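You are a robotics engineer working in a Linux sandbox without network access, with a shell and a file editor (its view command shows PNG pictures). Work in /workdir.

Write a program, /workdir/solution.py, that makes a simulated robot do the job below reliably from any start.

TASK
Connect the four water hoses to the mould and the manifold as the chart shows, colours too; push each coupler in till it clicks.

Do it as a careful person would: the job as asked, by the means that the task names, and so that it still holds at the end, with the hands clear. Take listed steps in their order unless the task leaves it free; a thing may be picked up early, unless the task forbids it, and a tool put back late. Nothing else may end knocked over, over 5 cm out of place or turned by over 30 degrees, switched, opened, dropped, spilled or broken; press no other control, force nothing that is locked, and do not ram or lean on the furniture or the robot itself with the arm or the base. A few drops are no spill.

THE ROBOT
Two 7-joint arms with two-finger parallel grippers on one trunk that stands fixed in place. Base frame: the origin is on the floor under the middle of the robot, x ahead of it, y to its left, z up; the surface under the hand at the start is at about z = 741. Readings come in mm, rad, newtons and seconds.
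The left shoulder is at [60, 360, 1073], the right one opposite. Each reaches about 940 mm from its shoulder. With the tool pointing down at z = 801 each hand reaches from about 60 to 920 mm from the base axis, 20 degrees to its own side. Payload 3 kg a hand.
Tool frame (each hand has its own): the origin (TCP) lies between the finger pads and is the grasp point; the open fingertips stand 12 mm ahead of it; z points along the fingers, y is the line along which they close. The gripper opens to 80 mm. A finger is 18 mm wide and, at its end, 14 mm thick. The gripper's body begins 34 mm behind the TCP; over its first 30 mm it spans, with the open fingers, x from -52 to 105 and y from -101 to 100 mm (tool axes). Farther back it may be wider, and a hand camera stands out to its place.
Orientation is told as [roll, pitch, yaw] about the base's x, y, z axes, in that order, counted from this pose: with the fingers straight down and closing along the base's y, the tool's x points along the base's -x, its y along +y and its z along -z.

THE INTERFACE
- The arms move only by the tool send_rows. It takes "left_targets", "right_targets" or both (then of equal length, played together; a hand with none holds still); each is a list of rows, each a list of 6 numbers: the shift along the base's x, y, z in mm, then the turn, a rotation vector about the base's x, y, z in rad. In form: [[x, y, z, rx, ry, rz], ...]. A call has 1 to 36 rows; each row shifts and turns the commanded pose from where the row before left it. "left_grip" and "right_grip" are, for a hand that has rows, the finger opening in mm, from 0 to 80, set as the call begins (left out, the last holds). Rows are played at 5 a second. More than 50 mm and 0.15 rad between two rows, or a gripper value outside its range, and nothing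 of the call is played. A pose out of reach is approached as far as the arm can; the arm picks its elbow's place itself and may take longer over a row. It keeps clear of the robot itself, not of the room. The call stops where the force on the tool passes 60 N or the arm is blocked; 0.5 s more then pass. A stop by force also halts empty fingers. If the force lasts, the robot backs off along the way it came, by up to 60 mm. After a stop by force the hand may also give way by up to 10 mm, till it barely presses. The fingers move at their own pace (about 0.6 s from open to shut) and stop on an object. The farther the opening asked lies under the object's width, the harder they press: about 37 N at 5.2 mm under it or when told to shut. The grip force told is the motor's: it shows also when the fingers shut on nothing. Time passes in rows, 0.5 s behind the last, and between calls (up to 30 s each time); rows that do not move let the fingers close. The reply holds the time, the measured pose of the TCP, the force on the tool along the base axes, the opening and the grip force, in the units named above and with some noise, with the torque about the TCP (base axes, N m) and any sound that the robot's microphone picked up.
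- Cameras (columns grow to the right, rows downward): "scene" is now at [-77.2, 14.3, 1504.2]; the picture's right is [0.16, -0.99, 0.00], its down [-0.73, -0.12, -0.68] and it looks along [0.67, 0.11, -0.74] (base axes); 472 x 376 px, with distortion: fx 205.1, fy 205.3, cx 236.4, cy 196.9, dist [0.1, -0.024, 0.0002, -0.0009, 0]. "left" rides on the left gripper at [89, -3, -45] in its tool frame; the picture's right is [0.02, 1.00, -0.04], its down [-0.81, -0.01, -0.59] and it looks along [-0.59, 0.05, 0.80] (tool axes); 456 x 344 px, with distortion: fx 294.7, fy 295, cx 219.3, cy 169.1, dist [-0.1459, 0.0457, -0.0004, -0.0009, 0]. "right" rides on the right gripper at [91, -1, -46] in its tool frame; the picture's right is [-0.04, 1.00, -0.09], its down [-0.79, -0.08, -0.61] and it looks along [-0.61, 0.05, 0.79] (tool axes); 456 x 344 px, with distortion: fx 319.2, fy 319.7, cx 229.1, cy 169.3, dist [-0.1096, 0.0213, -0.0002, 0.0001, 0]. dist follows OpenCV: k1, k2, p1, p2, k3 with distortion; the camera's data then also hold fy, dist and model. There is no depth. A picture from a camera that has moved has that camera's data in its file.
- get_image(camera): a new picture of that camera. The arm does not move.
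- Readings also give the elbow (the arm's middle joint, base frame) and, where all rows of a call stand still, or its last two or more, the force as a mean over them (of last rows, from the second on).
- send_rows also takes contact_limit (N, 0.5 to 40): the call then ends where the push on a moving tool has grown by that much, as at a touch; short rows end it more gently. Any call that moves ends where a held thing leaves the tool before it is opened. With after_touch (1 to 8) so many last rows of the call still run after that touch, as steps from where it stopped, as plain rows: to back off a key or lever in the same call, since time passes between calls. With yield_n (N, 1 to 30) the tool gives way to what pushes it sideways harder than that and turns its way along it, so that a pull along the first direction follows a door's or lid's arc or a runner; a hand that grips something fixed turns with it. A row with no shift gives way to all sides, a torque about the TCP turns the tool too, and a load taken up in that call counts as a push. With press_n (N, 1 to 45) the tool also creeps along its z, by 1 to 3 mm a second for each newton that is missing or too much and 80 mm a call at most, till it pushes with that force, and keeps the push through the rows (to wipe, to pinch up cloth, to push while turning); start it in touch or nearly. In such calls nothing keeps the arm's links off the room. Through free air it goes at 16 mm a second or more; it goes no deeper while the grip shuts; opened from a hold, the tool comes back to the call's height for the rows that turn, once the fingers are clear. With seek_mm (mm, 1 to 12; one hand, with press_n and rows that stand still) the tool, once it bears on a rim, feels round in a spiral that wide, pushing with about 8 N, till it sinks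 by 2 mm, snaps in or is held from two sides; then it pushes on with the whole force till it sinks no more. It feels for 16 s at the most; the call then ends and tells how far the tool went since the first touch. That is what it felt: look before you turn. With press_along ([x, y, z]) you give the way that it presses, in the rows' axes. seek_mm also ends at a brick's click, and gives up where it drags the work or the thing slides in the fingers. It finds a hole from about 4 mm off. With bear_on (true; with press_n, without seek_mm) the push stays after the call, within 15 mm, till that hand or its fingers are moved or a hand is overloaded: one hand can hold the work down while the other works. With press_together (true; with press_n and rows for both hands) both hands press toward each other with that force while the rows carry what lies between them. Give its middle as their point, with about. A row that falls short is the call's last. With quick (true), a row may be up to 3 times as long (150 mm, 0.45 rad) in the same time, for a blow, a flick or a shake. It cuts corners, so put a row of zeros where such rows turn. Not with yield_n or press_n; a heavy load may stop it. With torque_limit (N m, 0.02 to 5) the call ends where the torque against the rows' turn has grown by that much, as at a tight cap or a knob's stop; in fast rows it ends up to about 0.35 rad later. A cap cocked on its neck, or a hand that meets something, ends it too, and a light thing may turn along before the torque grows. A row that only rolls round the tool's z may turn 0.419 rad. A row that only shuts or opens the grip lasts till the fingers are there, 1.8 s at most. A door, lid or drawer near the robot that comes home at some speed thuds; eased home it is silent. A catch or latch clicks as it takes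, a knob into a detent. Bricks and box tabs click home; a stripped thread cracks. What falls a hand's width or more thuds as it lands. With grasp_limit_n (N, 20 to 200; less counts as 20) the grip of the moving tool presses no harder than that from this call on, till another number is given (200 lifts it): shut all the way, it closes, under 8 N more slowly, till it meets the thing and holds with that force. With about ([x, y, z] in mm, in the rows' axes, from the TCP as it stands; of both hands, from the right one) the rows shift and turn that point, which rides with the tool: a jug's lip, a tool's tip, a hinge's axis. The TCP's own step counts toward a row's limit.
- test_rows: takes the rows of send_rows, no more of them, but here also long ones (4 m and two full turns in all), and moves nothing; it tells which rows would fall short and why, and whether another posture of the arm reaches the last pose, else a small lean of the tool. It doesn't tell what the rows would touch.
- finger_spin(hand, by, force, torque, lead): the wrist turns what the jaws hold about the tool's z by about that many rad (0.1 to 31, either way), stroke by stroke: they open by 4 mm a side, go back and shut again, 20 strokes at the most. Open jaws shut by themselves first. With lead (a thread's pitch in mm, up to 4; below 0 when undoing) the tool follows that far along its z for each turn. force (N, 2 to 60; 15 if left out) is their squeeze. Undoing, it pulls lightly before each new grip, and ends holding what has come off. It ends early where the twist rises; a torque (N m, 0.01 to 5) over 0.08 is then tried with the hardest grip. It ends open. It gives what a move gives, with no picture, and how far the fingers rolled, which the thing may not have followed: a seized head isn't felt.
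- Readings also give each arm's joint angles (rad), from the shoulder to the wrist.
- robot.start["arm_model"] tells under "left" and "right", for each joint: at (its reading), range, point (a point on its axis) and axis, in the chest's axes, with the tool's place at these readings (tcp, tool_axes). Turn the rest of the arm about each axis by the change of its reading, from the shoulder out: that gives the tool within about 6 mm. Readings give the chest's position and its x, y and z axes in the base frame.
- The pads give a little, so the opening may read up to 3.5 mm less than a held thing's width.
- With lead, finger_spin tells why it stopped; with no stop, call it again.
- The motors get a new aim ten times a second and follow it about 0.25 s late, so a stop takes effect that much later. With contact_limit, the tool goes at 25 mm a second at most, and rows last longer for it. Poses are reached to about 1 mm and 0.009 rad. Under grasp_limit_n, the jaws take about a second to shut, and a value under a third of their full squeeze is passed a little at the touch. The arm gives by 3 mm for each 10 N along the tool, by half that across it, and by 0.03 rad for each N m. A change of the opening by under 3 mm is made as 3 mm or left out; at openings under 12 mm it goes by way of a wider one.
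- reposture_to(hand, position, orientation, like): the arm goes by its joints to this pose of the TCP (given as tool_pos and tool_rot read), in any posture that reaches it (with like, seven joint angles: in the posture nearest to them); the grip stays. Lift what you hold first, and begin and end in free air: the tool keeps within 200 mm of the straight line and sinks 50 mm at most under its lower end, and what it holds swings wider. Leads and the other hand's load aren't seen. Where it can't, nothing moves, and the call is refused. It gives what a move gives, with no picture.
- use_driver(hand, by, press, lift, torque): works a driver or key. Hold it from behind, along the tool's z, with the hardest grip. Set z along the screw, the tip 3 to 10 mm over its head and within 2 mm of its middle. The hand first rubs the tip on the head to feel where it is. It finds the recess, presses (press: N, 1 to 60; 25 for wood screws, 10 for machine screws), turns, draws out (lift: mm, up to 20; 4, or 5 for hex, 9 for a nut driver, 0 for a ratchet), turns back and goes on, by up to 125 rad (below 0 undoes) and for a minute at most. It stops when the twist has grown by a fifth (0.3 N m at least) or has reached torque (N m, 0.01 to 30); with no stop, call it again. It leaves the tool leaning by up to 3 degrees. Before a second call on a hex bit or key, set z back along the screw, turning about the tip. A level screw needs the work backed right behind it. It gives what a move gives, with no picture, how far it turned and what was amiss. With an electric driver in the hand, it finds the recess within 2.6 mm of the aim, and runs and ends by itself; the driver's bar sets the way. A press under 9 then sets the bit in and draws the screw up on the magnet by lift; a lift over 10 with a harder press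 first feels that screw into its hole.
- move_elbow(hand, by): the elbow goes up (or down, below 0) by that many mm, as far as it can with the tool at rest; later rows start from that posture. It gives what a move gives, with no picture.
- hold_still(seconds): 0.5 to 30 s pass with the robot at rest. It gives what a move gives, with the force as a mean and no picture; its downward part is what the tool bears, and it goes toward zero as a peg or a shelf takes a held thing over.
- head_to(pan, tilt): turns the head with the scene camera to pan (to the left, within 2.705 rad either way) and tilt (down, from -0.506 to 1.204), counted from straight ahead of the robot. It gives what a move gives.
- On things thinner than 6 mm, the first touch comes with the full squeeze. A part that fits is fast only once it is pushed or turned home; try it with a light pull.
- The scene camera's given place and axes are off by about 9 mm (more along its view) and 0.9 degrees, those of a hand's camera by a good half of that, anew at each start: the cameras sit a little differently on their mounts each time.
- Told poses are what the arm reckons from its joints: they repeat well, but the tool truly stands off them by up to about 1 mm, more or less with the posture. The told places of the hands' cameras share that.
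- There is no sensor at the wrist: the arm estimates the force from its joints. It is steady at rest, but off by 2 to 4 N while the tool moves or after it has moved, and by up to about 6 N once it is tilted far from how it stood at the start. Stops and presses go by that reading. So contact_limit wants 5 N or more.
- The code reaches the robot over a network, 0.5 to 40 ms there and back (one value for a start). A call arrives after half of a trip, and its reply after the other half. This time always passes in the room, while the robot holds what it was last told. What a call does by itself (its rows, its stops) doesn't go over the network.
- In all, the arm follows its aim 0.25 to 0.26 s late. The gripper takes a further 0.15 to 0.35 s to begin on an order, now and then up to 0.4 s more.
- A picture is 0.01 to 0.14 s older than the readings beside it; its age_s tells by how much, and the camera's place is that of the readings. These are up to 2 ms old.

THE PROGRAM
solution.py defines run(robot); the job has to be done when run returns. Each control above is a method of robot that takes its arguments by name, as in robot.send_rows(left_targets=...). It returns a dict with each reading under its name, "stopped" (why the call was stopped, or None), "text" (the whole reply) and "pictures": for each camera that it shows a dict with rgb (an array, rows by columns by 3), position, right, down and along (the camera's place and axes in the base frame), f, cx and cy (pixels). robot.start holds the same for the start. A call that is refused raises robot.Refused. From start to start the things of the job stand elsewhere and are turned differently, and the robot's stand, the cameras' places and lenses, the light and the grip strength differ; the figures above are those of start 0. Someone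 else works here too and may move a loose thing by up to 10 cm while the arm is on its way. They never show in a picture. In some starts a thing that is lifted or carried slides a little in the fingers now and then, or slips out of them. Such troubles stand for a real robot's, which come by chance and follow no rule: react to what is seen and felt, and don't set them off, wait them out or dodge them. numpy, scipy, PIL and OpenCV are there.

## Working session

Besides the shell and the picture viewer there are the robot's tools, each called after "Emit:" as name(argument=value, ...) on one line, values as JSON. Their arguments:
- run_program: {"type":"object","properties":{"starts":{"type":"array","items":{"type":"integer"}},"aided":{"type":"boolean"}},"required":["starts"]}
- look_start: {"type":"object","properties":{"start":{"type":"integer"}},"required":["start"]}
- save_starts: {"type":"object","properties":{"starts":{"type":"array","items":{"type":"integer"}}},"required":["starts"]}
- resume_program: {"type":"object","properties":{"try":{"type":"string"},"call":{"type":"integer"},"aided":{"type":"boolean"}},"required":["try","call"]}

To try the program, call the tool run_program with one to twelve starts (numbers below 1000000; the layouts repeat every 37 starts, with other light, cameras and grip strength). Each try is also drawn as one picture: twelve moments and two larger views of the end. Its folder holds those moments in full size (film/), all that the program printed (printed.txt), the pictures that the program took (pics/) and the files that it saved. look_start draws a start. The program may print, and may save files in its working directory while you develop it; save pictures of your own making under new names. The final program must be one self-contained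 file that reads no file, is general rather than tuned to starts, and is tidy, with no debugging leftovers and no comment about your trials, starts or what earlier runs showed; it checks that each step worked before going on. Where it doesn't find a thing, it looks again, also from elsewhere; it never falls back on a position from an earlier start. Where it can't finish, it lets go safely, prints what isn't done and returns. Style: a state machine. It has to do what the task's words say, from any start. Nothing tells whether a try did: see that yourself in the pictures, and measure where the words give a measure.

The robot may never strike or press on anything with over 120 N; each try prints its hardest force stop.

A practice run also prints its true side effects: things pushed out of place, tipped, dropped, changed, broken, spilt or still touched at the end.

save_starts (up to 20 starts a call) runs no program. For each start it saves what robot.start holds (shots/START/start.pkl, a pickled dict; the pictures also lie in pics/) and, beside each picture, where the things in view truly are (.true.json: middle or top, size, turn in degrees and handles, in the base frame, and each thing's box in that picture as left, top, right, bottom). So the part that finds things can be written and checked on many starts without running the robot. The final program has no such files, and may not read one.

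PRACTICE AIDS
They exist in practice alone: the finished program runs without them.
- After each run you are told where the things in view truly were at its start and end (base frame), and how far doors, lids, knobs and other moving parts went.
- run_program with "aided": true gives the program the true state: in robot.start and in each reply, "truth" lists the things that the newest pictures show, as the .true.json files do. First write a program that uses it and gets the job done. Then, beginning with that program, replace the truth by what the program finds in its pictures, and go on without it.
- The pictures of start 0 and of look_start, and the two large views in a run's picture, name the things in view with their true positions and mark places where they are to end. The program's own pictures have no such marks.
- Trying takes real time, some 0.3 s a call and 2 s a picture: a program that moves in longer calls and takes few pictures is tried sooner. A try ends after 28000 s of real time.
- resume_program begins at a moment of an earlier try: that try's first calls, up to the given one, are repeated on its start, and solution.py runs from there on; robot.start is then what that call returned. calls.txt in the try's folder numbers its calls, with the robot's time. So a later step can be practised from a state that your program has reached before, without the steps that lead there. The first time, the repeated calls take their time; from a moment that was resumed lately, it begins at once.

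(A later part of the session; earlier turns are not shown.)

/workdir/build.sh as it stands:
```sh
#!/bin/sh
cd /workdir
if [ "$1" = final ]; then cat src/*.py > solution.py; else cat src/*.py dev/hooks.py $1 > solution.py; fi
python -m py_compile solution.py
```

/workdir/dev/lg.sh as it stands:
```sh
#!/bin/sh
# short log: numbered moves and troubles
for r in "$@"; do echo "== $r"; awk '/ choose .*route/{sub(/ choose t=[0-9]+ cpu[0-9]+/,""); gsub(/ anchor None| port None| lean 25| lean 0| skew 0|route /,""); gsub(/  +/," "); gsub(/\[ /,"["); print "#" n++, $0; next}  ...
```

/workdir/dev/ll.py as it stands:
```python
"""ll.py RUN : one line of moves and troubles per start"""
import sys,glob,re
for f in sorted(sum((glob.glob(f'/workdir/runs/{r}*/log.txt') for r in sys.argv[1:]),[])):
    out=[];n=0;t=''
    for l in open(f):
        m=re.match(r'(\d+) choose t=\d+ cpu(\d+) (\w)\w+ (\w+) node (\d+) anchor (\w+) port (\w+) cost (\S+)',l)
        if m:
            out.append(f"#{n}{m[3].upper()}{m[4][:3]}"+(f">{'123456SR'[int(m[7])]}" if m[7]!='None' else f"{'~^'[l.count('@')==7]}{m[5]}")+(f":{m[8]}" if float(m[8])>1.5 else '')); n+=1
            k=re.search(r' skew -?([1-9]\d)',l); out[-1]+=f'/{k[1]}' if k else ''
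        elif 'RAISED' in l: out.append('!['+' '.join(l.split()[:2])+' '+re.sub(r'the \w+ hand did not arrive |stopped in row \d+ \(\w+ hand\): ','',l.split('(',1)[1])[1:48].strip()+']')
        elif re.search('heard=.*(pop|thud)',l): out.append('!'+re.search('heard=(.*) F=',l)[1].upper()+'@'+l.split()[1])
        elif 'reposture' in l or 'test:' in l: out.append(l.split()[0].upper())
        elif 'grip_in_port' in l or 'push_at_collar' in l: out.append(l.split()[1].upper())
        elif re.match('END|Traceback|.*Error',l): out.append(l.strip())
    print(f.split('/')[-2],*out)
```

```bash
cd /workdir && ./build.sh && cat dev/hooks.py && cat src/10_head.py
```

```text
# ================= dev hooks
import pickle, time, traceback
np.set_printoptions(precision=1, suppress=True, linewidth=200)
_L = open('log.txt', 'w'); _J = None; _T = {}; _N = [0]
def log(*a): print(*a, file=_L, flush=True)
def _c(c): return f"{c.colour[:3]}{_J.station.local(c.centre)} h{wrap(c.heading-_J.station.heading)/DEG:.1f} r{c.rise/DEG:.1f} ro{c.roll/DEG:.0f} s{c.scale:.3f}"
def _pk(p): return dict(p.__dict__, arm=p.arm.name, maps=None, grey=None, rgb=np.clip(p.rgb.round(), 1, 255).astype(np.uint8))
def _arms(): return {a.name: dict(mount_error=a.mount_error, camera_axes=a.camera_axes, camera_place=a.camera_place) for a in _J.arms}
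class _R:
    def __init__(s, r): s.r = r; s.start = r.start; s.Refused = r.Refused; s.n = 0; s.truth = []
    def __getattr__(s, k):
        def f(**kw):
            s.n += 1; o = getattr(s.r, k)(**kw)
            if k in ('send_rows', 'reposture_to'):
                a = kw.get('hand') or ('left' if 'left_targets' in kw else 'right')
                print(s.n, k[:4], a[0], *o[a+'_joint angles'], '|', *o[a+'_tool_pos'], '|', *o[a+'_force'], '|', o[a+'_width'], file=_Q, flush=True)
                if k != 'send_rows' and np.abs(np.subtract(o[a+'_joint angles'], kw['like'])).max() > 0.1: log('    reposture', a, kw['like'], o[a+'_joint angles'])
                if 'press_n' in kw and not o.get('heard'): log('    ', [l for l in o['text'].split('\n') if not re.match('left|right|chest|head|clock|heard', l)])
            if o.get('truth'): s.truth = o['truth']
            if k == 'test_rows':
                if 'fall short' in o['text']: log('    test:', o['text'][:160])
            elif k != 'get_image' and (o.get('stopped') or o.get('heard') or 'press_n' in kw):
                a = _J.arm.name
                log(f"    call {s.n} stopped={str(o.get('stopped')).split('): ')[-1].split('; the comm')[0]} heard={o.get('heard')} F={o.get(a+'_force')} at {_J.station.local(o[a+'_tool_pos']) if _J.station else ''} w={o[a+'_width']}")
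            return o
        return f
_fit = fit_coupler
def fit_coupler(g, ps, spread):
    c, q = _fit(g, ps, spread)
    t = [(_J.station.local(t['centre']), round(wrap((t['yaw']+90)*DEG-_J.station.heading)/DEG), t['tilt']) for t in _J.robot.truth if 'coupler' in t['name'] and 'yaw' in t and np.linalg.norm(t['centre']-c.centre) < 12]
    log('    fit', _c(g), '->', _c(c), f'q{q:.2f}', *(t[0] if t else ()))
    pickle.dump(dict(pts=_J.station.ports, arms=_arms(), pics=[_pk(p) for p in ps], guess=g.__dict__, fit=c.__dict__), open(f'fit{_J.robot.n:04d}.pkl', 'wb'))
    return c, q
_BM = Bench.__init__
def _bm(s, ps, st, seated):
    pickle.dump(dict(pts=st.ports, arms=_arms(), pics=[_pk(p) for p in ps], seated=dict(seated), failures=list(_J.failures)), open(f'sv{_J.robot.n:04d}.pkl', 'wb')); _BM(s, ps, st, seated)
Bench.__init__ = _bm
_lh = locate_hose
def locate_hose(ps, c, piece, z):
    r = _lh(ps, c, piece, z); log('    hose', _J.station.local(piece.mean(0)), r); return r
MOST_MOVES, MOST_SETBACKS = 32, 12
_G = []; _sg = seat_gap; _Q = open('joints.txt', 'w')
def seat_gap(ps, st, port, c):
    g, q = _sg(ps, st, port, c)
    if q > 0.15: _G.append(f'{port}:{g:.1f}/{q:.2f}')
    return g, q
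def print(*a, **k):
    import builtins
    builtins.print(*([str(x)[:70] for x in a] if not k else a), **k)
def _wrap(name):
    f = getattr(Job, name)
    def g(s):
        t = time.process_time(); n = s.robot.n
        try: r = f(s)
        except Exception as e:
            log(f'{n} {name} RAISED', repr(e), s.station.local(s.arm.pose.point) if s.station else ''); raise
        x = ''
        if name == 'survey': x = ' '.join(_G); _G.clear()
        if name == 'choose' and r != s.survey:
            m = s.move; P = m.planner; st = s.station
            x = f"{m.hold.arm.name} {P.hose.colour} node {m.hold.node} anchor {P.hose.anchor} port {m.port} cost {m.cost:.1f} lean {m.grasp.pitch/DEG:.0f} skew {m.hold.kink/DEG if not m.hold.coupler else (m.hold.opening>30)*25+(m.hold.opening>50)*25:.0f} route " + ' '.join(f"{st.local(p.point)[:2].round().astype(int)}@{(m.hold.arm.heading(p)-st.heading)/DEG:.0f}" for p in m.route)
            pickle.dump(dict(chain=P.chain, colour=P.hose.colour, anchor=P.hose.anchor, node=m.hold.node, port=m.port, cost=m.cost, arm=m.hold.arm.name, places=np.array([st.flat(p.point) for p in m.route]), heights=np.array([st.local(p.point)[2] for p in m.route]), turns=np.array([p.yaw-m.grasp.yaw for p in m.route])), open(f'mv{n:04d}.pkl', 'wb'))
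        if name in ('take_coupler', 'take_hose'): x = f'w {s.arm.width}'
        if name == 'line_up': x = f'at {s.station.local(s.arm.pose.point)} pitch {s.arm.pose.pitch/DEG:.1f} F {s.arm.force} w {s.arm.width}'
        if name not in ('carry', 'push_in', 'lay_down'): log(f"{n} {name} t={s.arm.reply['clock']:.0f} cpu{time.process_time()-t:.0f}", x)
        return r
    setattr(Job, name, g)
for _n in 'find_mould study_chart find_manifold survey choose take_coupler take_hose carry lay_down line_up grip_in_port push_in push_home push_at_collar recover finish'.split(): _wrap(_n)
_ea = Linkage.ease
def ease(s, j, p):
    e = _ea(s, j, p); log('    ease', *[f'{x:.2f}' for x in e]); return e
Linkage.ease = ease
def run(robot):
    global _J
    _J = Job(_R(robot))
    try: _J.run()
    except Exception: log(traceback.format_exc()); raise
    log('END moves', _J.moves, 'setbacks', _J.setbacks, 'seated', len(_J.seated))
"""Connect the four water hoses to the mould and the manifold as the chart shows.

The robot finds the ports, calibrates both hand cameras on their holes and reads
the chart.  Then it works through the couplers: survey the bench, pick a coupler
up, measure how it sits in the fingers, push it in till it snaps, let go.
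Lengths are in mm and angles in rad, in the base frame unless said otherwise.
"""
import itertools
import re
from dataclasses import dataclass, replace

import cv2
import numpy as np
from scipy import ndimage
from scipy.optimize import least_squares
from scipy.spatial import ConvexHull, KDTree
from scipy.spatial.transform import Rotation
from scipy.special import ndtr

DEG = np.pi / 180
UP = np.array([0.0, 0.0, 1.0])
TOOL_DOWN = np.diag([-1.0, 1.0, -1.0])
COLOURS = ("blue", "red", "black")
HOSES = ("black", "black", "blue", "red")

ROUGH_BENCH_Z = 741.0       # only aims the first look
PORT_HEIGHT = 52.0          # of a port's axis over the bench
PORT_SPACING = 48.0
LABEL_RISE = 21.0           # from a manifold port up to its coloured label
BENCH_DEPTH = 280.0         # of bench in front of the ports
BENCH_SIDES = (-620.0, 470.0)       # between these a hose may be laid down
CHART_DEPTH, CHART_SPAN = 135.0, 370.0      # the chart stands behind this depth, within this span

# A coupler, along its axis from its middle.
TIP, HEX_FRONT, BAND_FRONT, BAND_REAR, HEX_REAR, TAIL = 25.4, 11.5, -5.4, -15.5, -18.5, -30.5
HEX_FLAT, HOSE_RADIUS = 8.5, 4.0    # how high a coupler's and a hose's axis lie
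LINK = 8.0                          # a hose is followed link by link
HOSE_LENGTHS = {"black": 345.0, "blue": 390.0, "red": 390.0}    # roughly, between the couplers


class Setback(Exception):
    """A step did not work; the job goes on from a new look."""


class GiveUp(Exception):
    """The job cannot be finished."""


def unit(v):
    return v / np.linalg.norm(v, axis=-1, keepdims=True)


def wrap(angle):
    return (angle + np.pi) % (2 * np.pi) - np.pi


def direction(heading):
    return np.array([np.cos(heading), np.sin(heading), 0.0])


def heading_of(v):
    return float(np.arctan2(v[1], v[0]))


def ramp(x, low, high):
    """0 at low, 1 at high, linear between."""
    return np.clip((x - low) / (high - low), 0.0, 1.0)


def at_height(point, z):
    return np.array([point[0], point[1], z])
```

Emit:
run_program(starts=[94,97,58,59,38,41,51,48,89,80,39,40])

```text
start 94: the program ran to its end; ended at 2373 s after 1310 calls; force stops 0; side effects: none; picture: runs/021_start94/film.png
truly, at the start (base frame, mm): blue water hose middle [523.0, -18.0, 746.0]; blue hose coupler middle [444.0, 192.0, 749.0], turned 20.0 degrees; blue hose coupler middle [630.0, -213.0, 749.0], turned -146.0 degrees; red water hose middle [541.0, 38.0, 750.0]; red hose coupler middle [632.0, 240.0, 750.0], turned -22.0 degrees; red hose coupler middle [506.0, -177.0, 749.0], turned -176.0 degrees; black water hose middle [584.0, 116.0, 749.0]; black hose coupler middle [680.0, 172.0, 749.0], turned -84.0 degrees; black hose coupler middle [704.0, 103.0, 749.0], turned -76.0 degrees; black water hose middle [648.0, -411.0, 746.0]; black hose coupler middle [754.0, -353.0, 749.0], turned -85.0 degrees; black hose coupler middle [762.0, -464.0, 749.0], turned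 -96.0 degrees
truly, at the end (base frame, mm): blue water hose middle [615.0, -133.0, 773.0]; blue hose coupler middle [717.0, -9.0, 793.0], turned -88.0 degrees; blue hose coupler middle [726.0, -242.0, 793.0], turned -88.0 degrees; red water hose middle [613.0, -206.0, 772.0]; red hose coupler middle [721.0, -105.0, 793.0], turned -88.0 degrees; red hose coupler middle [729.0, -308.0, 793.0], turned -88.0 degrees; black water hose middle [610.0, 13.0, 781.0]; black hose coupler middle [714.0, 87.0, 793.0], turned -88.0 degrees; black hose coupler middle [719.0, -57.0, 793.0], turned -88.0 degrees; black water hose middle [609.0, 90.0, 786.0]; black hose coupler middle [712.0, 135.0, 793.0], turned -88.0 degrees; black hose coupler middle [716.0, 39.0, 793.0], turned -88.0 degrees
Setback: the right hand did not arrive (fell short)
Setback: the coupler did not snap in
Setback: the right hand did not arrive (stopped in row 3 (right hand):
Setback: the fingers did not get down beside it
All four hoses are connected.

start 97: the program ran to its end; ended at 1256 s after 635 calls; force stops 0; side effects: none; picture: runs/021_start97/film.png
truly, at the start (base frame, mm): blue water hose middle [710.0, 128.0, 739.0]; blue hose coupler middle [706.0, 348.0, 742.0], turned 5.0 degrees; blue hose coupler middle [613.0, -45.0, 742.0], turned 114.0 degrees; red water hose middle [621.0, 116.0, 746.0]; red hose coupler middle [508.0, 295.0, 743.0], turned 61.0 degrees; red hose coupler middle [638.0, -100.0, 744.0], turned 165.0 degrees; black water hose middle [528.0, 297.0, 739.0]; black hose coupler middle [621.0, 344.0, 742.0], turned -91.0 degrees; black hose coupler middle [643.0, 312.0, 742.0], turned -60.0 degrees; black water hose middle [536.0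, -246.0, 739.0]; black hose coupler middle [656.0, -185.0, 742.0], turned -86.0 degrees; black hose coupler middle [631.0, -334.0, 742.0], turned -106.0 degrees
truly, at the end (base frame, mm): blue water hose middle [610.0, 56.0, 764.0]; blue hose coupler middle [722.0, -54.0, 786.0], turned -87.0 degrees; red water hose middle [609.0, -24.0, 766.0]; black water hose middle [596.0, 268.0, 773.0]; black hose coupler middle [703.0, 322.0, 786.0], turned -87.0 degrees; black hose coupler middle [708.0, 226.0, 786.0], turned -87.0 degrees; black water hose middle [603.0, 196.0, 771.0]; black hose coupler middle [706.0, 274.0, 786.0], turned -87.0 degrees
All four hoses are connected.

start 58: the program ran to its end; ended at 1529 s after 813 calls; force stops 0; side effects: none; picture: runs/021_start58/film.png
truly, at the start (base frame, mm): blue water hose middle [489.0, -87.0, 741.0]; blue hose coupler middle [553.0, 117.0, 744.0], turned -32.0 degrees; blue hose coupler middle [527.0, -298.0, 744.0], turned -157.0 degrees; red water hose middle [467.0, 53.0, 747.0]; red hose coupler middle [513.0, 262.0, 745.0], turned -26.0 degrees; red hose coupler middle [527.0, -152.0, 744.0], turned -153.0 degrees; black water hose middle [503.0, 239.0, 741.0]; black hose coupler middle [608.0, 294.0, 744.0], turned -87.0 degrees; black hose coupler middle [617.0, 205.0, 744.0], turned -84.0 degrees; black water hose middle [549.0, -415.0, 741.0]; black hose coupler middle [667.0, -384.0, 744.0], turned -100.0 degrees; black hose coupler middle [645.0, -496.0, 744.0], turned -109.0 degrees; water chart middle [951.0, 85.0, 873.0], turned -80.0 degrees
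truly, at the end (base frame, mm): blue water hose middle [460.0, -128.0, 769.0]; blue hose coupler middle [577.0, -20.0, 788.0], turned -94.0 degrees; blue hose coupler middle [559.0, -252.0, 788.0], turned -95.0 degrees; red water hose middle [451.0, -208.0, 765.0]; red hose coupler middle [570.0, -115.0, 788.0], turned -95.0 degrees; red hose coupler middle [554.0, -318.0, 788.0], turned -95.0 degrees; black water hose middle [475.0, 84.0, 776.0]; black hose coupler middle [588.0, 124.0, 788.0], turned -95.0 degrees; black hose coupler middle [581.0, 28.0, 788.0], turned -95.0 degrees; black water hose middle [472.0, 12.0, 774.0]; black hose coupler middle [585.0, 76.0, 788.0], turned -94.0 degrees; black hose coupler middle [573.0, -67.0, 788.0], turned -95.0 degrees
All four hoses are connected.

start 59: the program ran to its end; ended at 1214 s after 616 calls; force stops 0; side effects: none; picture: runs/021_start59/film.png
truly, at the start (base frame, mm): blue water hose middle [632.0, 23.0, 735.0]; blue hose coupler middle [597.0, 242.0, 739.0], turned 18.0 degrees; blue hose coupler middle [703.0, -184.0, 739.0], turned -148.0 degrees; red water hose middle [570.0, 55.0, 735.0]; red hose coupler middle [499.0, 264.0, 739.0], turned 28.0 degrees; red hose coupler middle [568.0, -164.0, 739.0], turned 164.0 degrees; black water hose middle [542.0, 287.0, 743.0]; black hose coupler middle [640.0, 351.0, 739.0], turned -76.0 degrees; black hose coupler middle [661.0, 265.0, 739.0], turned -85.0 degrees; black water hose middle [710.0, -338.0, 736.0]; black hose coupler middle [784.0, -238.0, 739.0], turned -63.0 degrees; black hose coupler middle [840.0, -359.0, 739.0], turned -79.0 degrees
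truly, at the end (base frame, mm): blue water hose middle [603.0, -2.0, 763.0]; blue hose coupler middle [707.0, 116.0, 782.0], turned -89.0 degrees; blue hose coupler middle [713.0, -117.0, 782.0], turned -89.0 degrees; red water hose middle [600.0, -84.0, 764.0]; red hose coupler middle [710.0, 20.0, 782.0], turned -89.0 degrees; red hose coupler middle [715.0, -183.0, 782.0], turned -89.0 degrees; black water hose middle [600.0, 137.0, 773.0]; black hose coupler middle [705.0, 211.0, 782.0], turned -89.0 degrees; black hose coupler middle [708.0, 68.0, 782.0], turned -89.0 degrees; black water hose middle [595.0, 208.0, 770.0]; black hose coupler middle [704.0, 259.0, 782.0], turned -89.0 degrees; black hose coupler middle [706.0, 164.0, 782.0], turned -89.0 degrees
All four hoses are connected.

start 38: the program ran to its end; ended at 1104 s after 615 calls; force stops 0; side effects: none; picture: runs/021_start38/film.png
truly, at the start (base frame, mm): blue water hose middle [486.0, -64.0, 747.0]; blue hose coupler middle [568.0, 116.0, 751.0], turned -48.0 degrees; blue hose coupler middle [563.0, -249.0, 751.0], turned -137.0 degrees; red water hose middle [469.0, -173.0, 747.0]; red hose coupler middle [419.0, 42.0, 751.0], turned 8.0 degrees; red hose coupler middle [577.0, -365.0, 751.0], turned -148.0 degrees; black water hose middle [604.0, 341.0, 748.0]; black hose coupler middle [714.0, 399.0, 751.0], turned -83.0 degrees; black hose coupler middle [714.0, 298.0, 751.0], turned -86.0 degrees; black water hose middle [550.0, -369.0, 757.0]; black hose coupler middle [628.0, -281.0, 751.0], turned -67.0 degrees; black hose coupler middle [673.0, -369.0, 751.0], turned -66.0 degrees
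truly, at the end (base frame, mm): blue water hose middle [530.0, -101.0, 774.0]; blue hose coupler middle [635.0, 17.0, 794.0], turned -89.0 degrees; blue hose coupler middle [639.0, -216.0, 794.0], turned -89.0 degrees; red water hose middle [526.0, -179.0, 778.0]; red hose coupler middle [637.0, -79.0, 794.0], turned -89.0 degrees; red hose coupler middle [640.0, -282.0, 794.0], turned -89.0 degrees; black water hose middle [523.0, 110.0, 786.0]; black hose coupler middle [633.0, 161.0, 794.0], turned -89.0 degrees; black hose coupler middle [634.0, 65.0, 794.0], turned -89.0 degrees; black water hose middle [528.0, 43.0, 788.0]; black hose coupler middle [633.0, 113.0, 794.0], turned -89.0 degrees; black hose coupler middle [636.0, -31.0, 794.0], turned -89.0 degrees
All four hoses are connected.

start 41: the program ran to its end; ended at 1090 s after 611 calls; force stops 0; side effects: none; picture: runs/021_start41/film.png
truly, at the start (base frame, mm): blue water hose middle [474.0, 68.0, 737.0]; blue hose coupler middle [508.0, 273.0, 740.0], turned -26.0 degrees; blue hose coupler middle [569.0, -117.0, 740.0], turned -137.0 degrees; red water hose middle [399.0, 105.0, 737.0]; red hose coupler middle [448.0, 314.0, 740.0], turned -25.0 degrees; red hose coupler middle [458.0, -100.0, 740.0], turned -150.0 degrees; black water hose middle [447.0, 323.0, 752.0]; black hose coupler middle [524.0, 410.0, 740.0], turned -64.0 degrees; black hose coupler middle [564.0, 329.0, 740.0], turned -64.0 degrees; black water hose middle [610.0, -310.0, 737.0]; black hose coupler middle [665.0, -206.0, 740.0], turned -52.0 degrees; black hose coupler middle [722.0, -268.0, 740.0], turned -48.0 degrees
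truly, at the end (base frame, mm): blue water hose middle [512.0, 46.0, 763.0]; blue hose coupler middle [612.0, 168.0, 784.0], turned -87.0 degrees; blue hose coupler middle [625.0, -65.0, 784.0], turned -87.0 degrees; red water hose middle [511.0, -35.0, 766.0]; red hose coupler middle [617.0, 72.0, 784.0], turned -87.0 degrees; red hose coupler middle [628.0, -131.0, 784.0], turned -87.0 degrees; black water hose middle [500.0, 259.0, 793.0]; black hose coupler middle [605.0, 312.0, 784.0], turned -87.0 degrees; black hose coupler middle [610.0, 216.0, 784.0], turned -87.0 degrees; black water hose middle [504.0, 186.0, 770.0]; black hose coupler middle [607.0, 264.0, 784.0], turned -87.0 degrees; black hose coupler middle [615.0, 120.0, 784.0], turned -87.0 degrees
Setback: the left hand did not arrive (stopped in row 3 (left hand): t
Setback: the left hand did not arrive (stopped in row 5 (left hand): t
All four hoses are connected.

start 51: the program ran to its end; ended at 1125 s after 596 calls; force stops 0; side effects: none; picture: runs/021_start51/film.png
truly, at the start (base frame, mm): blue water hose middle [687.0, -50.0, 749.0]; blue hose coupler middle [783.0, 143.0, 752.0], turned -31.0 degrees; blue hose coupler middle [688.0, -262.0, 752.0], turned -164.0 degrees; red water hose middle [545.0, 12.0, 750.0]; red hose coupler middle [564.0, 232.0, 753.0], turned -12.0 degrees; red hose coupler middle [577.0, -207.0, 752.0], turned -170.0 degrees; black water hose middle [603.0, 228.0, 749.0]; black hose coupler middle [692.0, 307.0, 752.0], turned -70.0 degrees; black hose coupler middle [723.0, 223.0, 752.0], turned -70.0 degrees; black water hose middle [679.0, -478.0, 749.0]; black hose coupler middle [741.0, -376.0, 752.0], turned -55.0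 degrees; black hose coupler middle [798.0, -451.0, 752.0], turned -58.0 degrees
truly, at the end (base frame, mm): blue water hose middle [653.0, -121.0, 775.0]; blue hose coupler middle [771.0, -15.0, 796.0], turned -96.0 degrees; blue hose coupler middle [748.0, -247.0, 796.0], turned -96.0 degrees; red water hose middle [640.0, -201.0, 778.0]; red hose coupler middle [762.0, -111.0, 796.0], turned -96.0 degrees; red hose coupler middle [742.0, -313.0, 796.0], turned -96.0 degrees; black water hose middle [671.0, 90.0, 784.0]; black hose coupler middle [785.0, 128.0, 796.0], turned -96.0 degrees; black hose coupler middle [776.0, 32.0, 796.0], turned -96.0 degrees; black water hose middle [667.0, 19.0, 781.0]; black hose coupler middle [780.0, 80.0, 796.0], turned -96.0 degrees; black hose coupler middle [766.0, -63.0, 796.0], turned -96.0 degrees
All four hoses are connected.

start 48: the program ran to its end; ended at 976 s after 524 calls; force stops 0; side effects: none; picture: runs/021_start48/film.png
truly, at the start (base frame, mm): blue water hose middle [632.0, 12.0, 749.0]; blue hose coupler middle [617.0, 233.0, 752.0], turned 2.0 degrees; blue hose coupler middle [704.0, -196.0, 751.0], turned -151.0 degrees; red water hose middle [473.0, -11.0, 747.0]; red hose coupler middle [521.0, 198.0, 751.0], turned -27.0 degrees; red hose coupler middle [534.0, -216.0, 751.0], turned -148.0 degrees; black water hose middle [618.0, 233.0, 747.0]; black hose coupler middle [680.0, 335.0, 751.0], turned -54.0 degrees; black hose coupler middle [734.0, 263.0, 751.0], turned -53.0 degrees; black water hose middle [695.0, -550.0, 747.0]; black hose coupler middle [757.0, -460.0, 751.0], turned -59.0 degrees; black hose coupler middle [798.0, -495.0, 751.0],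 turned -41.0 degrees
truly, at the end (base frame, mm): blue water hose middle [616.0, -143.0, 774.0]; blue hose coupler middle [719.0, -24.0, 794.0], turned -88.0 degrees; blue hose coupler middle [726.0, -257.0, 794.0], turned -88.0 degrees; red water hose middle [613.0, -225.0, 777.0]; red hose coupler middle [722.0, -120.0, 794.0], turned -88.0 degrees; red hose coupler middle [728.0, -323.0, 794.0], turned -88.0 degrees; black water hose middle [607.0, 68.0, 782.0]; black hose coupler middle [715.0, 120.0, 794.0], turned -88.0 degrees; black hose coupler middle [718.0, 24.0, 794.0], turned -88.0 degrees; black water hose middle [612.0, -4.0, 779.0]; black hose coupler middle [716.0, 72.0, 794.0], turned -88.0 degrees; black hose coupler middle [721.0, -72.0, 794.0], turned -88.0 degrees
All four hoses are connected.

start 89: the program ran to its end; ended at 1132 s after 619 calls; force stops 0; side effects: none; picture: runs/021_start89/film.png
truly, at the start (base frame, mm): blue water hose middle [467.0, 27.0, 752.0]; blue hose coupler middle [519.0, 231.0, 751.0], turned -31.0 degrees; blue hose coupler middle [508.0, -186.0, 750.0], turned -167.0 degrees; red water hose middle [474.0, -102.0, 747.0]; red hose coupler middle [515.0, 118.0, 750.0], turned -9.0 degrees; red hose coupler middle [460.0, -324.0, 750.0], turned 178.0 degrees; black water hose middle [507.0, 239.0, 747.0]; black hose coupler middle [609.0, 302.0, 750.0], turned -81.0 degrees; black hose coupler middle [624.0, 214.0, 750.0], turned -79.0 degrees; black water hose middle [438.0, -421.0, 747.0]; black hose coupler middle [561.0, -415.0, 750.0], turned -106.0 degrees; black hose coupler middle [523.0, -501.0, 750.0], turned -110.0 degrees; water chart middle [882.0, -108.0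, 880.0], turned -97.0 degrees
truly, at the end (base frame, mm): blue water hose middle [470.0, -136.0, 773.0]; blue hose coupler middle [584.0, -28.0, 794.0], turned -94.0 degrees; blue hose coupler middle [569.0, -260.0, 794.0], turned -94.0 degrees; red water hose middle [460.0, -218.0, 775.0]; red hose coupler middle [578.0, -123.0, 794.0], turned -94.0 degrees; red hose coupler middle [565.0, -326.0, 794.0], turned -94.0 degrees; black water hose middle [481.0, 75.0, 781.0]; black hose coupler middle [593.0, 116.0, 794.0], turned -94.0 degrees; black hose coupler middle [587.0, 20.0, 794.0], turned -94.0 degrees; black water hose middle [479.0, 3.0, 779.0]; black hose coupler middle [590.0, 68.0, 794.0], turned -94.0 degrees; black hose coupler middle [581.0, -75.0, 794.0], turned -94.0 degrees
All four hoses are connected.

start 80: the program ran to its end; ended at 1236 s after 647 calls; force stops 0; side effects: none; picture: runs/021_start80/film.png
truly, at the start (base frame, mm): blue water hose middle [444.0, -60.0, 747.0]; blue hose coupler middle [468.0, 150.0, 751.0], turned -25.0 degrees; blue hose coupler middle [532.0, -254.0, 751.0], turned -142.0 degrees; red water hose middle [511.0, 94.0, 747.0]; red hose coupler middle [601.0, 276.0, 751.0], turned -57.0 degrees; red hose coupler middle [529.0, -121.0, 751.0], turned -173.0 degrees; black water hose middle [570.0, 277.0, 756.0]; black hose coupler middle [669.0, 367.0, 751.0], turned -64.0 degrees; black hose coupler middle [681.0, 243.0, 751.0], turned -75.0 degrees; black water hose middle [456.0, -441.0, 747.0]; black hose coupler middle [553.0, -380.0, 751.0], turned -76.0 degrees; black hose coupler middle [564.0, -422.0, 751.0], turned -61.0 degrees
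truly, at the end (base frame, mm): blue water hose middle [486.0, -64.0, 776.0]; blue hose coupler middle [605.0, 40.0, 794.0], turned -96.0 degrees; blue hose coupler middle [582.0, -192.0, 794.0], turned -96.0 degrees; red water hose middle [475.0, -145.0, 772.0]; red hose coupler middle [596.0, -55.0, 794.0], turned -96.0 degrees; red hose coupler middle [575.0, -257.0, 794.0], turned -96.0 degrees; black water hose middle [506.0, 149.0, 790.0]; black hose coupler middle [620.0, 184.0, 794.0], turned -96.0 degrees; black hose coupler middle [610.0, 88.0, 794.0], turned -96.0 degrees; black water hose middle [501.0, 74.0, 781.0]; black hose coupler middle [615.0, 136.0, 794.0], turned -96.0 degrees; black hose coupler middle [600.0, -7.0, 794.0], turned -96.0 degrees
All four hoses are connected.

start 39: the program ran to its end; ended at 908 s after 515 calls; force stops 0; side effects: none; picture: runs/021_start39/film.png
truly, at the start (base frame, mm): blue water hose middle [476.0, 41.0, 751.0]; blue hose coupler middle [556.0, 216.0, 755.0], turned -46.0 degrees; blue hose coupler middle [568.0, -129.0, 755.0], turned -130.0 degrees; red water hose middle [409.0, 37.0, 751.0]; red hose coupler middle [414.0, 261.0, 755.0], turned -1.0 degrees; red hose coupler middle [386.0, -185.0, 755.0], turned 165.0 degrees; black water hose middle [453.0, 371.0, 751.0]; black hose coupler middle [539.0, 441.0, 755.0], turned -63.0 degrees; black hose coupler middle [581.0, 346.0, 755.0], turned -72.0 degrees; black water hose middle [616.0, -455.0, 752.0]; black hose coupler middle [630.0, -337.0, 755.0], turned -34.0 degrees; black hose coupler middle [719.0, -386.0, 755.0], turned -32.0 degrees
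truly, at the end (base frame, mm): blue water hose middle [516.0, -30.0, 779.0]; blue hose coupler middle [616.0, 94.0, 798.0], turned -86.0 degrees; blue hose coupler middle [631.0, -139.0, 798.0], turned -86.0 degrees; red water hose middle [516.0, -111.0, 781.0]; red hose coupler middle [622.0, -2.0, 798.0], turned -86.0 degrees; red hose coupler middle [635.0, -205.0, 798.0], turned -86.0 degrees; black water hose middle [503.0, 200.0, 783.0]; black hose coupler middle [608.0, 238.0, 798.0], turned -86.0 degrees; black hose coupler middle [613.0, 142.0, 798.0], turned -86.0 degrees; black water hose middle [509.0, 111.0, 784.0]; black hose coupler middle [610.0, 190.0, 798.0], turned -86.0 degrees; black hose coupler middle [619.0, 46.0, 798.0], turned -86.0 degrees
All four hoses are connected.

start 40: the program ran to its end; ended at 902 s after 504 calls; force stops 0; side effects: none; picture: runs/021_start40/film.png
truly, at the start (base frame, mm): blue water hose middle [535.0, -25.0, 739.0]; blue hose coupler middle [580.0, 194.0, 745.0], turned -13.0 degrees; blue hose coupler middle [510.0, -247.0, 743.0], turned 174.0 degrees; red water hose middle [386.0, -114.0, 739.0]; red hose coupler middle [490.0, 61.0, 743.0], turned -43.0 degrees; red hose coupler middle [452.0, -283.0, 743.0], turned -121.0 degrees; black water hose middle [628.0, 247.0, 740.0]; black hose coupler middle [748.0, 246.0, 743.0], turned -112.0 degrees; black hose coupler middle [713.0, 163.0, 743.0], turned -112.0 degrees; black water hose middle [553.0, -431.0, 740.0]; black hose coupler middle [640.0, -463.0, 743.0], turned -145.0 degrees; black hose coupler middle [646.0, -518.0, 743.0], turned -117.0 degrees
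truly, at the end (base frame, mm): blue water hose middle [544.0, -192.0, 767.0]; blue hose coupler middle [658.0, -82.0, 787.0], turned -93.0 degrees; blue hose coupler middle [644.0, -314.0, 787.0], turned -93.0 degrees; red water hose middle [534.0, -273.0, 770.0]; red hose coupler middle [652.0, -178.0, 787.0], turned -93.0 degrees; red hose coupler middle [641.0, -380.0, 787.0], turned -93.0 degrees; black water hose middle [553.0, 20.0, 775.0]; black hose coupler middle [666.0, 62.0, 787.0], turned -93.0 degrees; black hose coupler middle [660.0, -34.0, 787.0], turned -93.0 degrees; black water hose middle [552.0, -52.0, 772.0]; black hose coupler middle [663.0, 14.0, 787.0], turned -93.0 degrees; black hose coupler middle [655.0, -130.0, 787.0], turned -93.0 degrees
All four hoses are connected.
```

```bash
cd /workdir && cp solution.py /tmp/sol_021.py && cp -r src /tmp/src_021 && python dev/ll.py 021 && dev/lg.sh 021_start94 | cut -c1-220 | head -150
```

```text
021_start38 #0Lblu>4 #1Rblu>S #2Lred>6 #3Lred~2 #4Lred~6:5.4 #5Rred>R #6Rbla^7 #7Lbla>5 #8Lbla>2 #9Lbla^7 #10Lbla>3 #11Lbla>1 PUSH_AT_COLLAR END moves 12 setbacks 0 seated 8
021_start39 #0Rblu>S PUSH_AT_COLLAR #1Lblu>4 #2Rred>R PUSH_AT_COLLAR #3Lred>6 PUSH_AT_COLLAR #4Rbla^7 #5Lbla>5 #6Lbla>2 #7Lbla>3 #8Lbla>1 END moves 9 setbacks 0 seated 8
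021_start40 #0Rblu>S #1Rblu>4 #2Rred>R #3Lred>6 #4Rbla^7 #5Rbla>5 #6Lbla>2 #7Lbla^7 #8Lbla>3 #9Lbla>1 END moves 10 setbacks 0 seated 8
021_start41 #0Rblu~0/25 #1Rblu>S #2Lblu>4 ![171 carry (the held thing left the tool; the commanded po] #3Lblu>4 #4Lbla^7 #5Rred>R #6Lred>6 #7Rbla^7 #8Rbla>5 #9Lbla>2 ![471 carry (the held thing left the tool; the commanded po] #10Lbla>2 #11Lbla>3 #12Lbla>1 END moves 13 setbacks 2 seated 8
021_start48 #0Lblu>4:1.7 #1Rblu>S #2Rred>R #3Lred>6 #4Rbla^7 #5Rbla>5 #6Lbla>2 #7Lbla~14 #8Lbla>3 #9Lbla>1 END moves 10 setbacks 0 seated 8
021_start51 #0Rblu~9 #1Rblu>S #2Lblu>4 #3Rred>R #4Lred~2:2.5 #5Rred>6 #6Lbla^7:2.5 #7Rbla^7:1.7 #8Rbla>5 #9Lbla>2 #10Lbla>3 #11Lbla>1 END moves 12 setbacks 0 seated 8
021_start58 #0Lred>6 #1Rred~5:1.9 #2Rred~0:1.7/25 #3Lred~0 #4Lred~0:1.8 #5Lred~0:2.3 #6Lred~0:3.2 #7Lred~0:3.0 TEST: TEST: #8Lred~2:4.3 #9Rred>R #10Rblu>S #11Lblu>4 #12Rbla^7 #13Rbla>5 #14Lbla>2 #15Lbla^7 #16Lbla>3 #17Lbla>1 END moves 18 setbacks 0 seated 8
021_start59 #0Lblu>4:1.9 #1Rblu>S #2Rred~0 #3Rred>R #4Lred>6 #5Rbla^7:2.5 #6Lbla>2:1.9 #7Lbla~6:5.5 #8Rbla~2:1.9 #9Rbla>5 #10Lbla^7 #11Lbla>3 #12Lbla>1 END moves 13 setbacks 0 seated 8
021_start80 #0Lbla^7 #1Lred~0:2.8/50 #2Lred>6 #3Rred>R #4Lblu>4 #5Lblu~8:3.6 #6Rblu~6:2.7 #7Rblu~2:2.3 #8Rblu>S #9Rbla^7 #10Lbla>5 #11Lbla>2 #12Lbla>3 #13Lbla>1 END moves 14 setbacks 0 seated 8
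021_start89 #0Rblu~14 #1Lblu>4 #2Rblu>S PUSH_AT_COLLAR #3Rred~0:1.9 #4Rred>R #5Rred>6 TEST: TEST: TEST: #6Rbla^7 #7Rbla>5 #8Lbla>2 #9Lbla^7 #10Lbla>3 #11Lbla>1 PUSH_AT_COLLAR END moves 12 setbacks 0 seated 8
021_start94 #0Lbla^7:1.8 #1Rred>R #2Rred>6 #3Rblu~0 #4Lblu>4 #5Rblu~2 #6Lblu~2:1.7 !THUD, THUD@368 #7Rblu~7:6.0 #8Lbla>5:7.1 #9Lbla>2:2.4 #10Rbla^7:7.3 #11Lbla>3:6.5 #12Lbla>1:2.4 #13Rblu~6:9.1 ![735 carry (fell short)') [-234.7   14.1   89.2]] #14Rblu~7:9.6 #15Lblu~6:9.7 !THUD@848 #16Rblu>S ![896 push_at_collar the coupler did not snap in') [ -47.3 -256.5] #17Rblu~8:5.6/50 ![935 carry (the force on the tool changed by as much as wa] #18Rblu~8:6.6/50 #19Lblu~7:6.2 #20Lblu~7:5.7 #21Lblu~6:11.1 #22Lblu~0:9.0 #23Rblu~0:5.6 #24Rblu~2:6.5/25 ![1204 take_hose the fingers did not get down beside it') [ -89.] #25Rblu~2:5.5/25 #26Rblu>S END moves 27 setbacks 4 seated 8
021_start97 #0Rblu>S:4.2 #1Rblu~2:2.0 #2Lblu>4 #3Lbla^7 #4Lred>6:1.9 #5Rred~5:3.6/50 #6Lred~3 #7Rred>R #8Lbla^7 #9Lbla>5 #10Lbla>2 #11Lbla>3 #12Lbla>1 END moves 13 setbacks 0 seated 8
== 021_start94
#0 73 left black node 7 cost 1.8 [-207 91]@287 [-190 91]@287 [-130 380]@270 [-95 380]@270 [-95 380]@270 [-218 380]@270 [-271 380]@270
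#1 117 right red node 14 port 7 cost 0.7 [-229 -180]@-85 [-229 -184]@-85 [-130 -422]@-85 [-130 -322]@-0
    call 144 heard=None F=[-2.3, -1.6, 1.3] at [ -18.  -322.5   59.4] w=19.0
144 push_home t=259 cpu0 
#2 163 right red node 0 anchor 7 port 5 cost 0.5 [-145 13]@73 [-144 16]@73 [-130 -120]@-0 [-130 -120]@-0
    call 187 heard=None F=[-2.6, -0.1, 0.5] at [ -17.2 -119.4   59.2] w=19.0
187 push_home t=336 cpu0 
#3 206 right blue node 0 cost 1.2 [-109 -221]@-55 [-130 -225]@-55 [-134 -380]@-76 [-139 -535]@-81
#4 241 left blue node 14 port 3 cost 0.6 [-183 -98]@103 [-250 -94]@103 [-250 -24]@51 [-130 -24]@-0
    call 271 heard=None F=[-1.6, 1.1, -0.5] at [-18.4 -25.   59.4] w=18.7
271 push_home t=499 cpu0 
#5 291 right blue node 2 anchor 3 cost 0.9 [-173 -323]@-271 [-173 -323]@-271 [-205 -272]@-258 [-238 -221]@-257
#6 344 left blue node 2 anchor 3 cost 1.7 [-264 -273]@29 [-235 -273]@29 [-238 -261]@84 [-240 -250]@88
    call 368 stopped=None heard=thud, thud F=[0.4, -0.5, 0.6] at [-97.9  -1.5 391.6] w=80.1
#7 380 right blue node 7 anchor 3 cost 6.0 [-191 -130]@-89 [-191 -130]@-89 [-202 -47]@-88 [-212 37]@-137
#8 431 left black node 14 port 4 cost 7.1 [-110 322]@-2 [-130 322]@-2 [-130 28]@-0 [-130 -72]@-0
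    call 457 heard=None F=[-1.9, 1.7, 1.7] at [-17.4 -73.1  58.9] w=19.0
457 push_home t=871 cpu0 
#9 489 left black node 0 anchor 4 port 1 cost 2.4 [-163 109]@58 [-161 113]@58 [-130 72]@-0 [-130 72]@-0
#10 544 right black node 7 cost 7.3 [-159 -384]@-95 [-159 -384]@-95 [-130 160]@-135 [-120 160]@-135 [-120 160]@-135 [-206 246]@-135 [-243 283]@-135
#11 597 left black node 0 port 2 cost 6.5 [-161 132]@-47 [-158 129]@-47 [-190 124]@-0 [-130 24]@-0
    call 622 heard=None F=[-1.7, 2.6, 0.2] at [-18.   22.7  59.5] w=18.7
622 push_home t=1229 cpu0 
#12 654 left black node 0 anchor 2 port 0 cost 2.4 [-139 188]@58 [-137 191]@58 [-130 120]@-0 [-130 120]@-0
    call 685 heard=None F=[-2.8, -0.2, -0.8] at [-18.2 119.5  59.2] w=19.0
685 push_home t=1326 cpu0 
#13 717 right blue node 6 anchor 3 cost 9.1 [-258 16]@-12 [-235 16]@-12 [-194 50]@-79 [-154 84]@-102
735 carry RAISED Setback('the right hand did not arrive (fell short)') [-234.7   14.1   89.2]
#14 769 right blue node 7 anchor 3 cost 9.6 [-227 9]@-11 [-227 9]@-11 [-180 32]@-72 [-133 56]@-107
#15 822 left blue node 6 anchor 3 cost 9.7 [-262 -38]@184 [-235 -38]@184 [-185 -129]@150 [-134 -221]@248
    call 848 stopped=None heard=thud F=[1.2, 2.5, -0.6] at [-97.6  -1.9 393. ] w=80.1
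#16 860 right blue node 0 anchor 3 port 6 cost 0.7 lean 33 [-126 -341]@-62 [-130 -344]@-62 [-130 -257]@0 [-130 -257]@0
    call 890 heard=None F=[-1.8, -0.8, 0.6] at [ -13.9 -256.6   58.1] w=19.0
890 push_home t=1656 cpu0 
896 push_at_collar RAISED Setback('the coupler did not snap in') [ -47.3 -256.5   59.1]
#17 917 right blue node 8 anchor 3 cost 5.6 skew 50 [-160 -126]@-70 [-160 -126]@-70 [-180 -81]@-118 [-200 -36]@-159
    call 937 heard=None F=[3.3, 3.0, -2.1] at [-157.9 -124.9   93.4] w=7.0
935 carry RAISED Setback("the right hand did not arrive (stopped in row 3 (right hand): the force on the tool changed by as much a
#18 957 right blue node 8 anchor 3 cost 6.6 skew 50 [-164 -124]@-248 [-164 -124]@-248 [-172 -95]@-286 [-180 -66]@-291
#19 995 left blue node 7 anchor 3 cost 6.2 [-189 -118]@274 [-189 -118]@274 [-196 -104]@263 [-202 -89]@259
#20 1033 left blue node 7 anchor 3 cost 5.7 [-199 -109]@268 [-199 -109]@268 [-191 -12]@264 [-184 84]@199
#21 1085 left blue node 6 anchor 3 cost 11.1 [-250 37]@167 [-235 37]@167 [-185 87]@97 [-136 137]@84
#22 1125 left blue node 0 anchor 3 cost 9.0 [-117 300]@58 [-130 303]@58 [-132 286]@68 [-133 269]@63
#23 1162 right blue node 0 anchor 3 cost 5.6 lean -15 [-178 295]@-115 [-177 299]@-115 [-161 21]@-159 [-144 -257]@-20
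#24 1201 right blue node 2 anchor 3 cost 6.5 skew -25 [-89 -261]@-188 [-138 -261]@-188 [-139 -229]@-65 [-139 -198]@-55
    call 121 heard=None F=[1.1, 0.5, 1.4] at [ -89.6 -258.4   19.8] w=29.1
    call 121 heard=None F=[0.1, -1.4, 3.2] at [ -89.5 -258.6   19.5] w=29.1
1204 take_hose RAISED Setback('the fingers did not get down beside it') [ -89.5 -258.6   19.5]
#25 1229 right blue node 2 anchor 3 cost 5.5 skew -25 [-88 -265]@-185 [-130 -265]@-185 [-186 -245]@-86 [-242 -225]@-106
#26 1266 right blue node 0 anchor 3 port 6 cost 0.4 [-259 -282]@-107 [-260 -286]@-107 [-130 -257]@0 [-130 -257]@0
END moves 27 setbacks 4 seated 8
```

View /workdir/runs/021_start97/film.png

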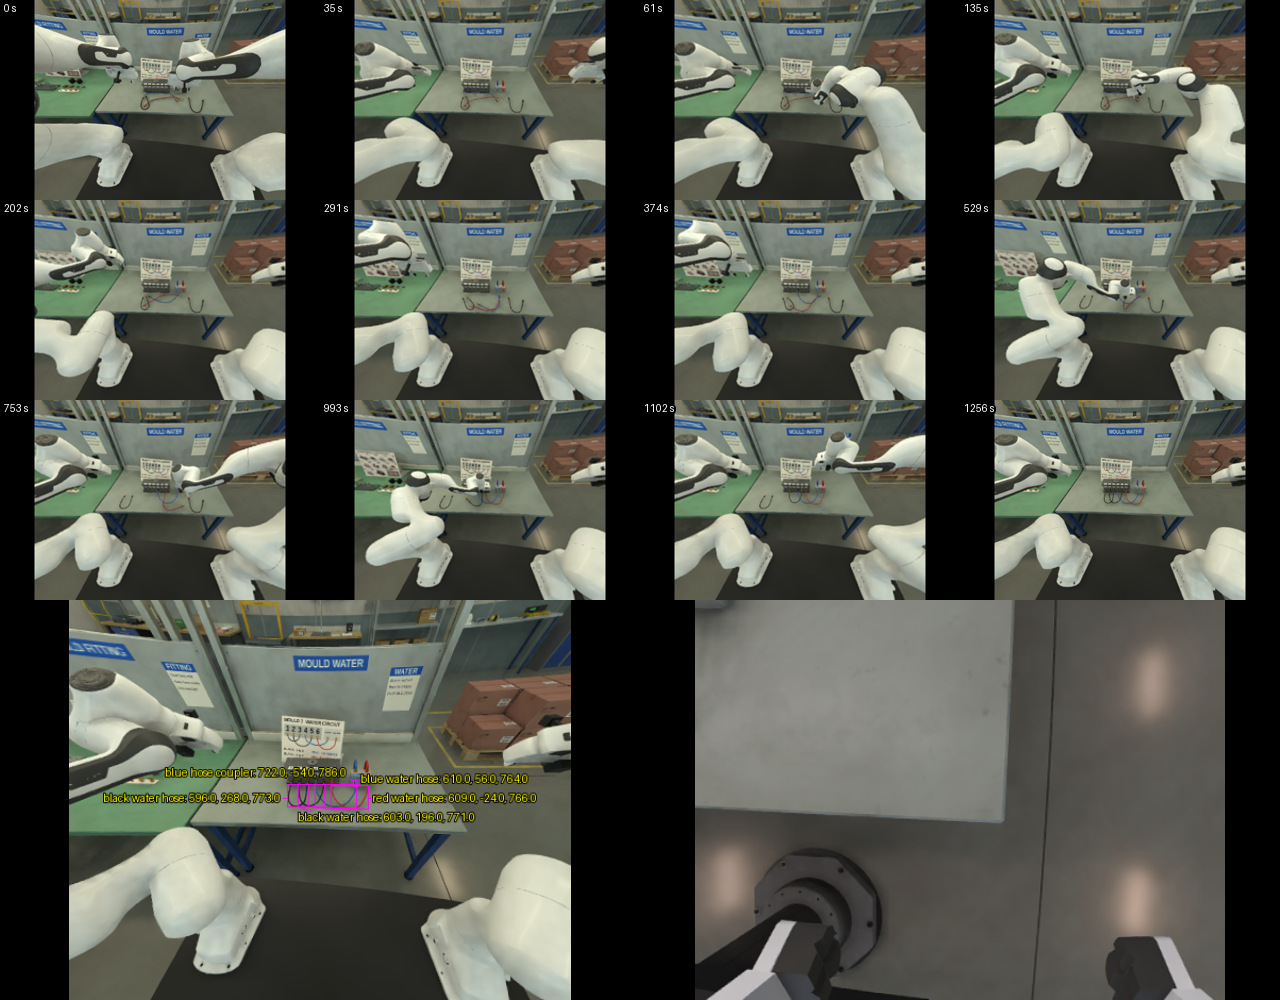

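```bash
cd /workdir && python dev/mv.py runs/021_start94 3 4 5 6 7 8 2>&1 | tail -3; cat dev/mv.py | head -40
```

```text
  File "/workdir/dev/lib.py", line 19, in mont
    h=max(i.shape[0] for i in ims); w=max(i.shape[1] for i in ims)
ValueError: max() iterable argument is empty
"""mv.py folder i j ... : survey after move i, with the chain before (white), route (yellow), prediction (green)"""
import sys; sys.path.insert(0,'/workdir/dev')
from hs import *
def predict(m,st):
    P=S.Planner.__new__(S.Planner); P.chain=m['chain']; P.hose=types.SimpleNamespace(anchor=m['anchor'],colour=m['colour'])
    places=np.array([[P.chain[m['node']],*m['places'][1:]]]); turns=m['turns'][None]
    if len(m['places'])==7: return hoisted(P.chain,m['node'],places[0,-1],turns[0,-1])
    if m['port'] is not None:
        ch=P.chain[::-1] if m['node'] else P.chain
        return P.follow(ch[None],np.array([0]),np.c_[places,[-11.5+1j*st.port_ys[m['port']]]],np.c_[turns,turns[:,-1]])[-1,0][::-1]
    held=np.array([m['node']]); r=P.follow(P.chain[None],held,places)[-1]
    return P.follow(r,held,np.full((1,2),np.nan))[-1,0]
def moves(folder):
    svs=sorted(glob.glob(f'/workdir/runs/{folder}/sv*.pkl'))
    for f in sorted(glob.glob(f'/workdir/runs/{folder}/mv*.pkl')):
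        nxt=[s for s in svs if s[-8:]>f[-8:]]
        if nxt: yield f[-8:-4],pickle.load(open(f,'rb')),nxt[0]
if __name__=='__main__':
    ims=[]
    for a in sys.argv[1:]:
        if not a.lstrip('-').isdigit(): folder=a; ms=list(moves(a)); continue
        if int(a)>=len(ms): continue
        n,m,f=ms[int(a)]; d=load(f); im=mosaic(d)
        cline(im,m['chain'],(255,255,255)); cline(im,m['places'],(0,255,255)); cline(im,predict(m,d['st']),(0,255,0))
        cv2.putText(im,f"{folder[9:]} #{a} {n} {m['cost']:.1f}",(4,14),0,.5,(0,255,255),1); ims.append(im)
    mont(ims,3)
```

View /workdir/v/m.png

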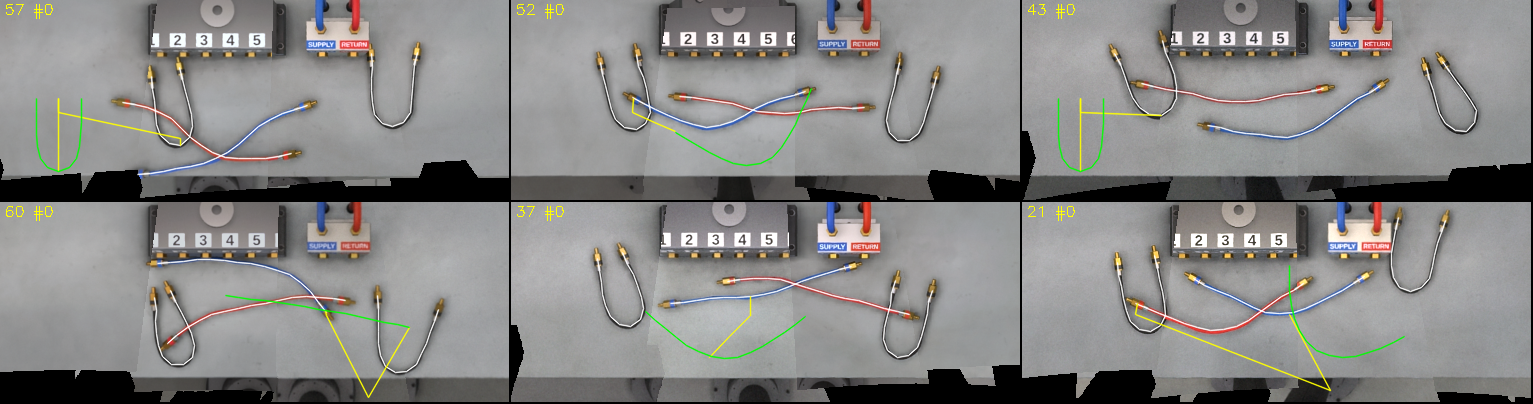

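```bash
cd /workdir && python dev/mv.py 021_start94 2 3 4 5 6 7 8 12 13 14 15 16 2>&1 | tail -3
```

```text
(no output)
```

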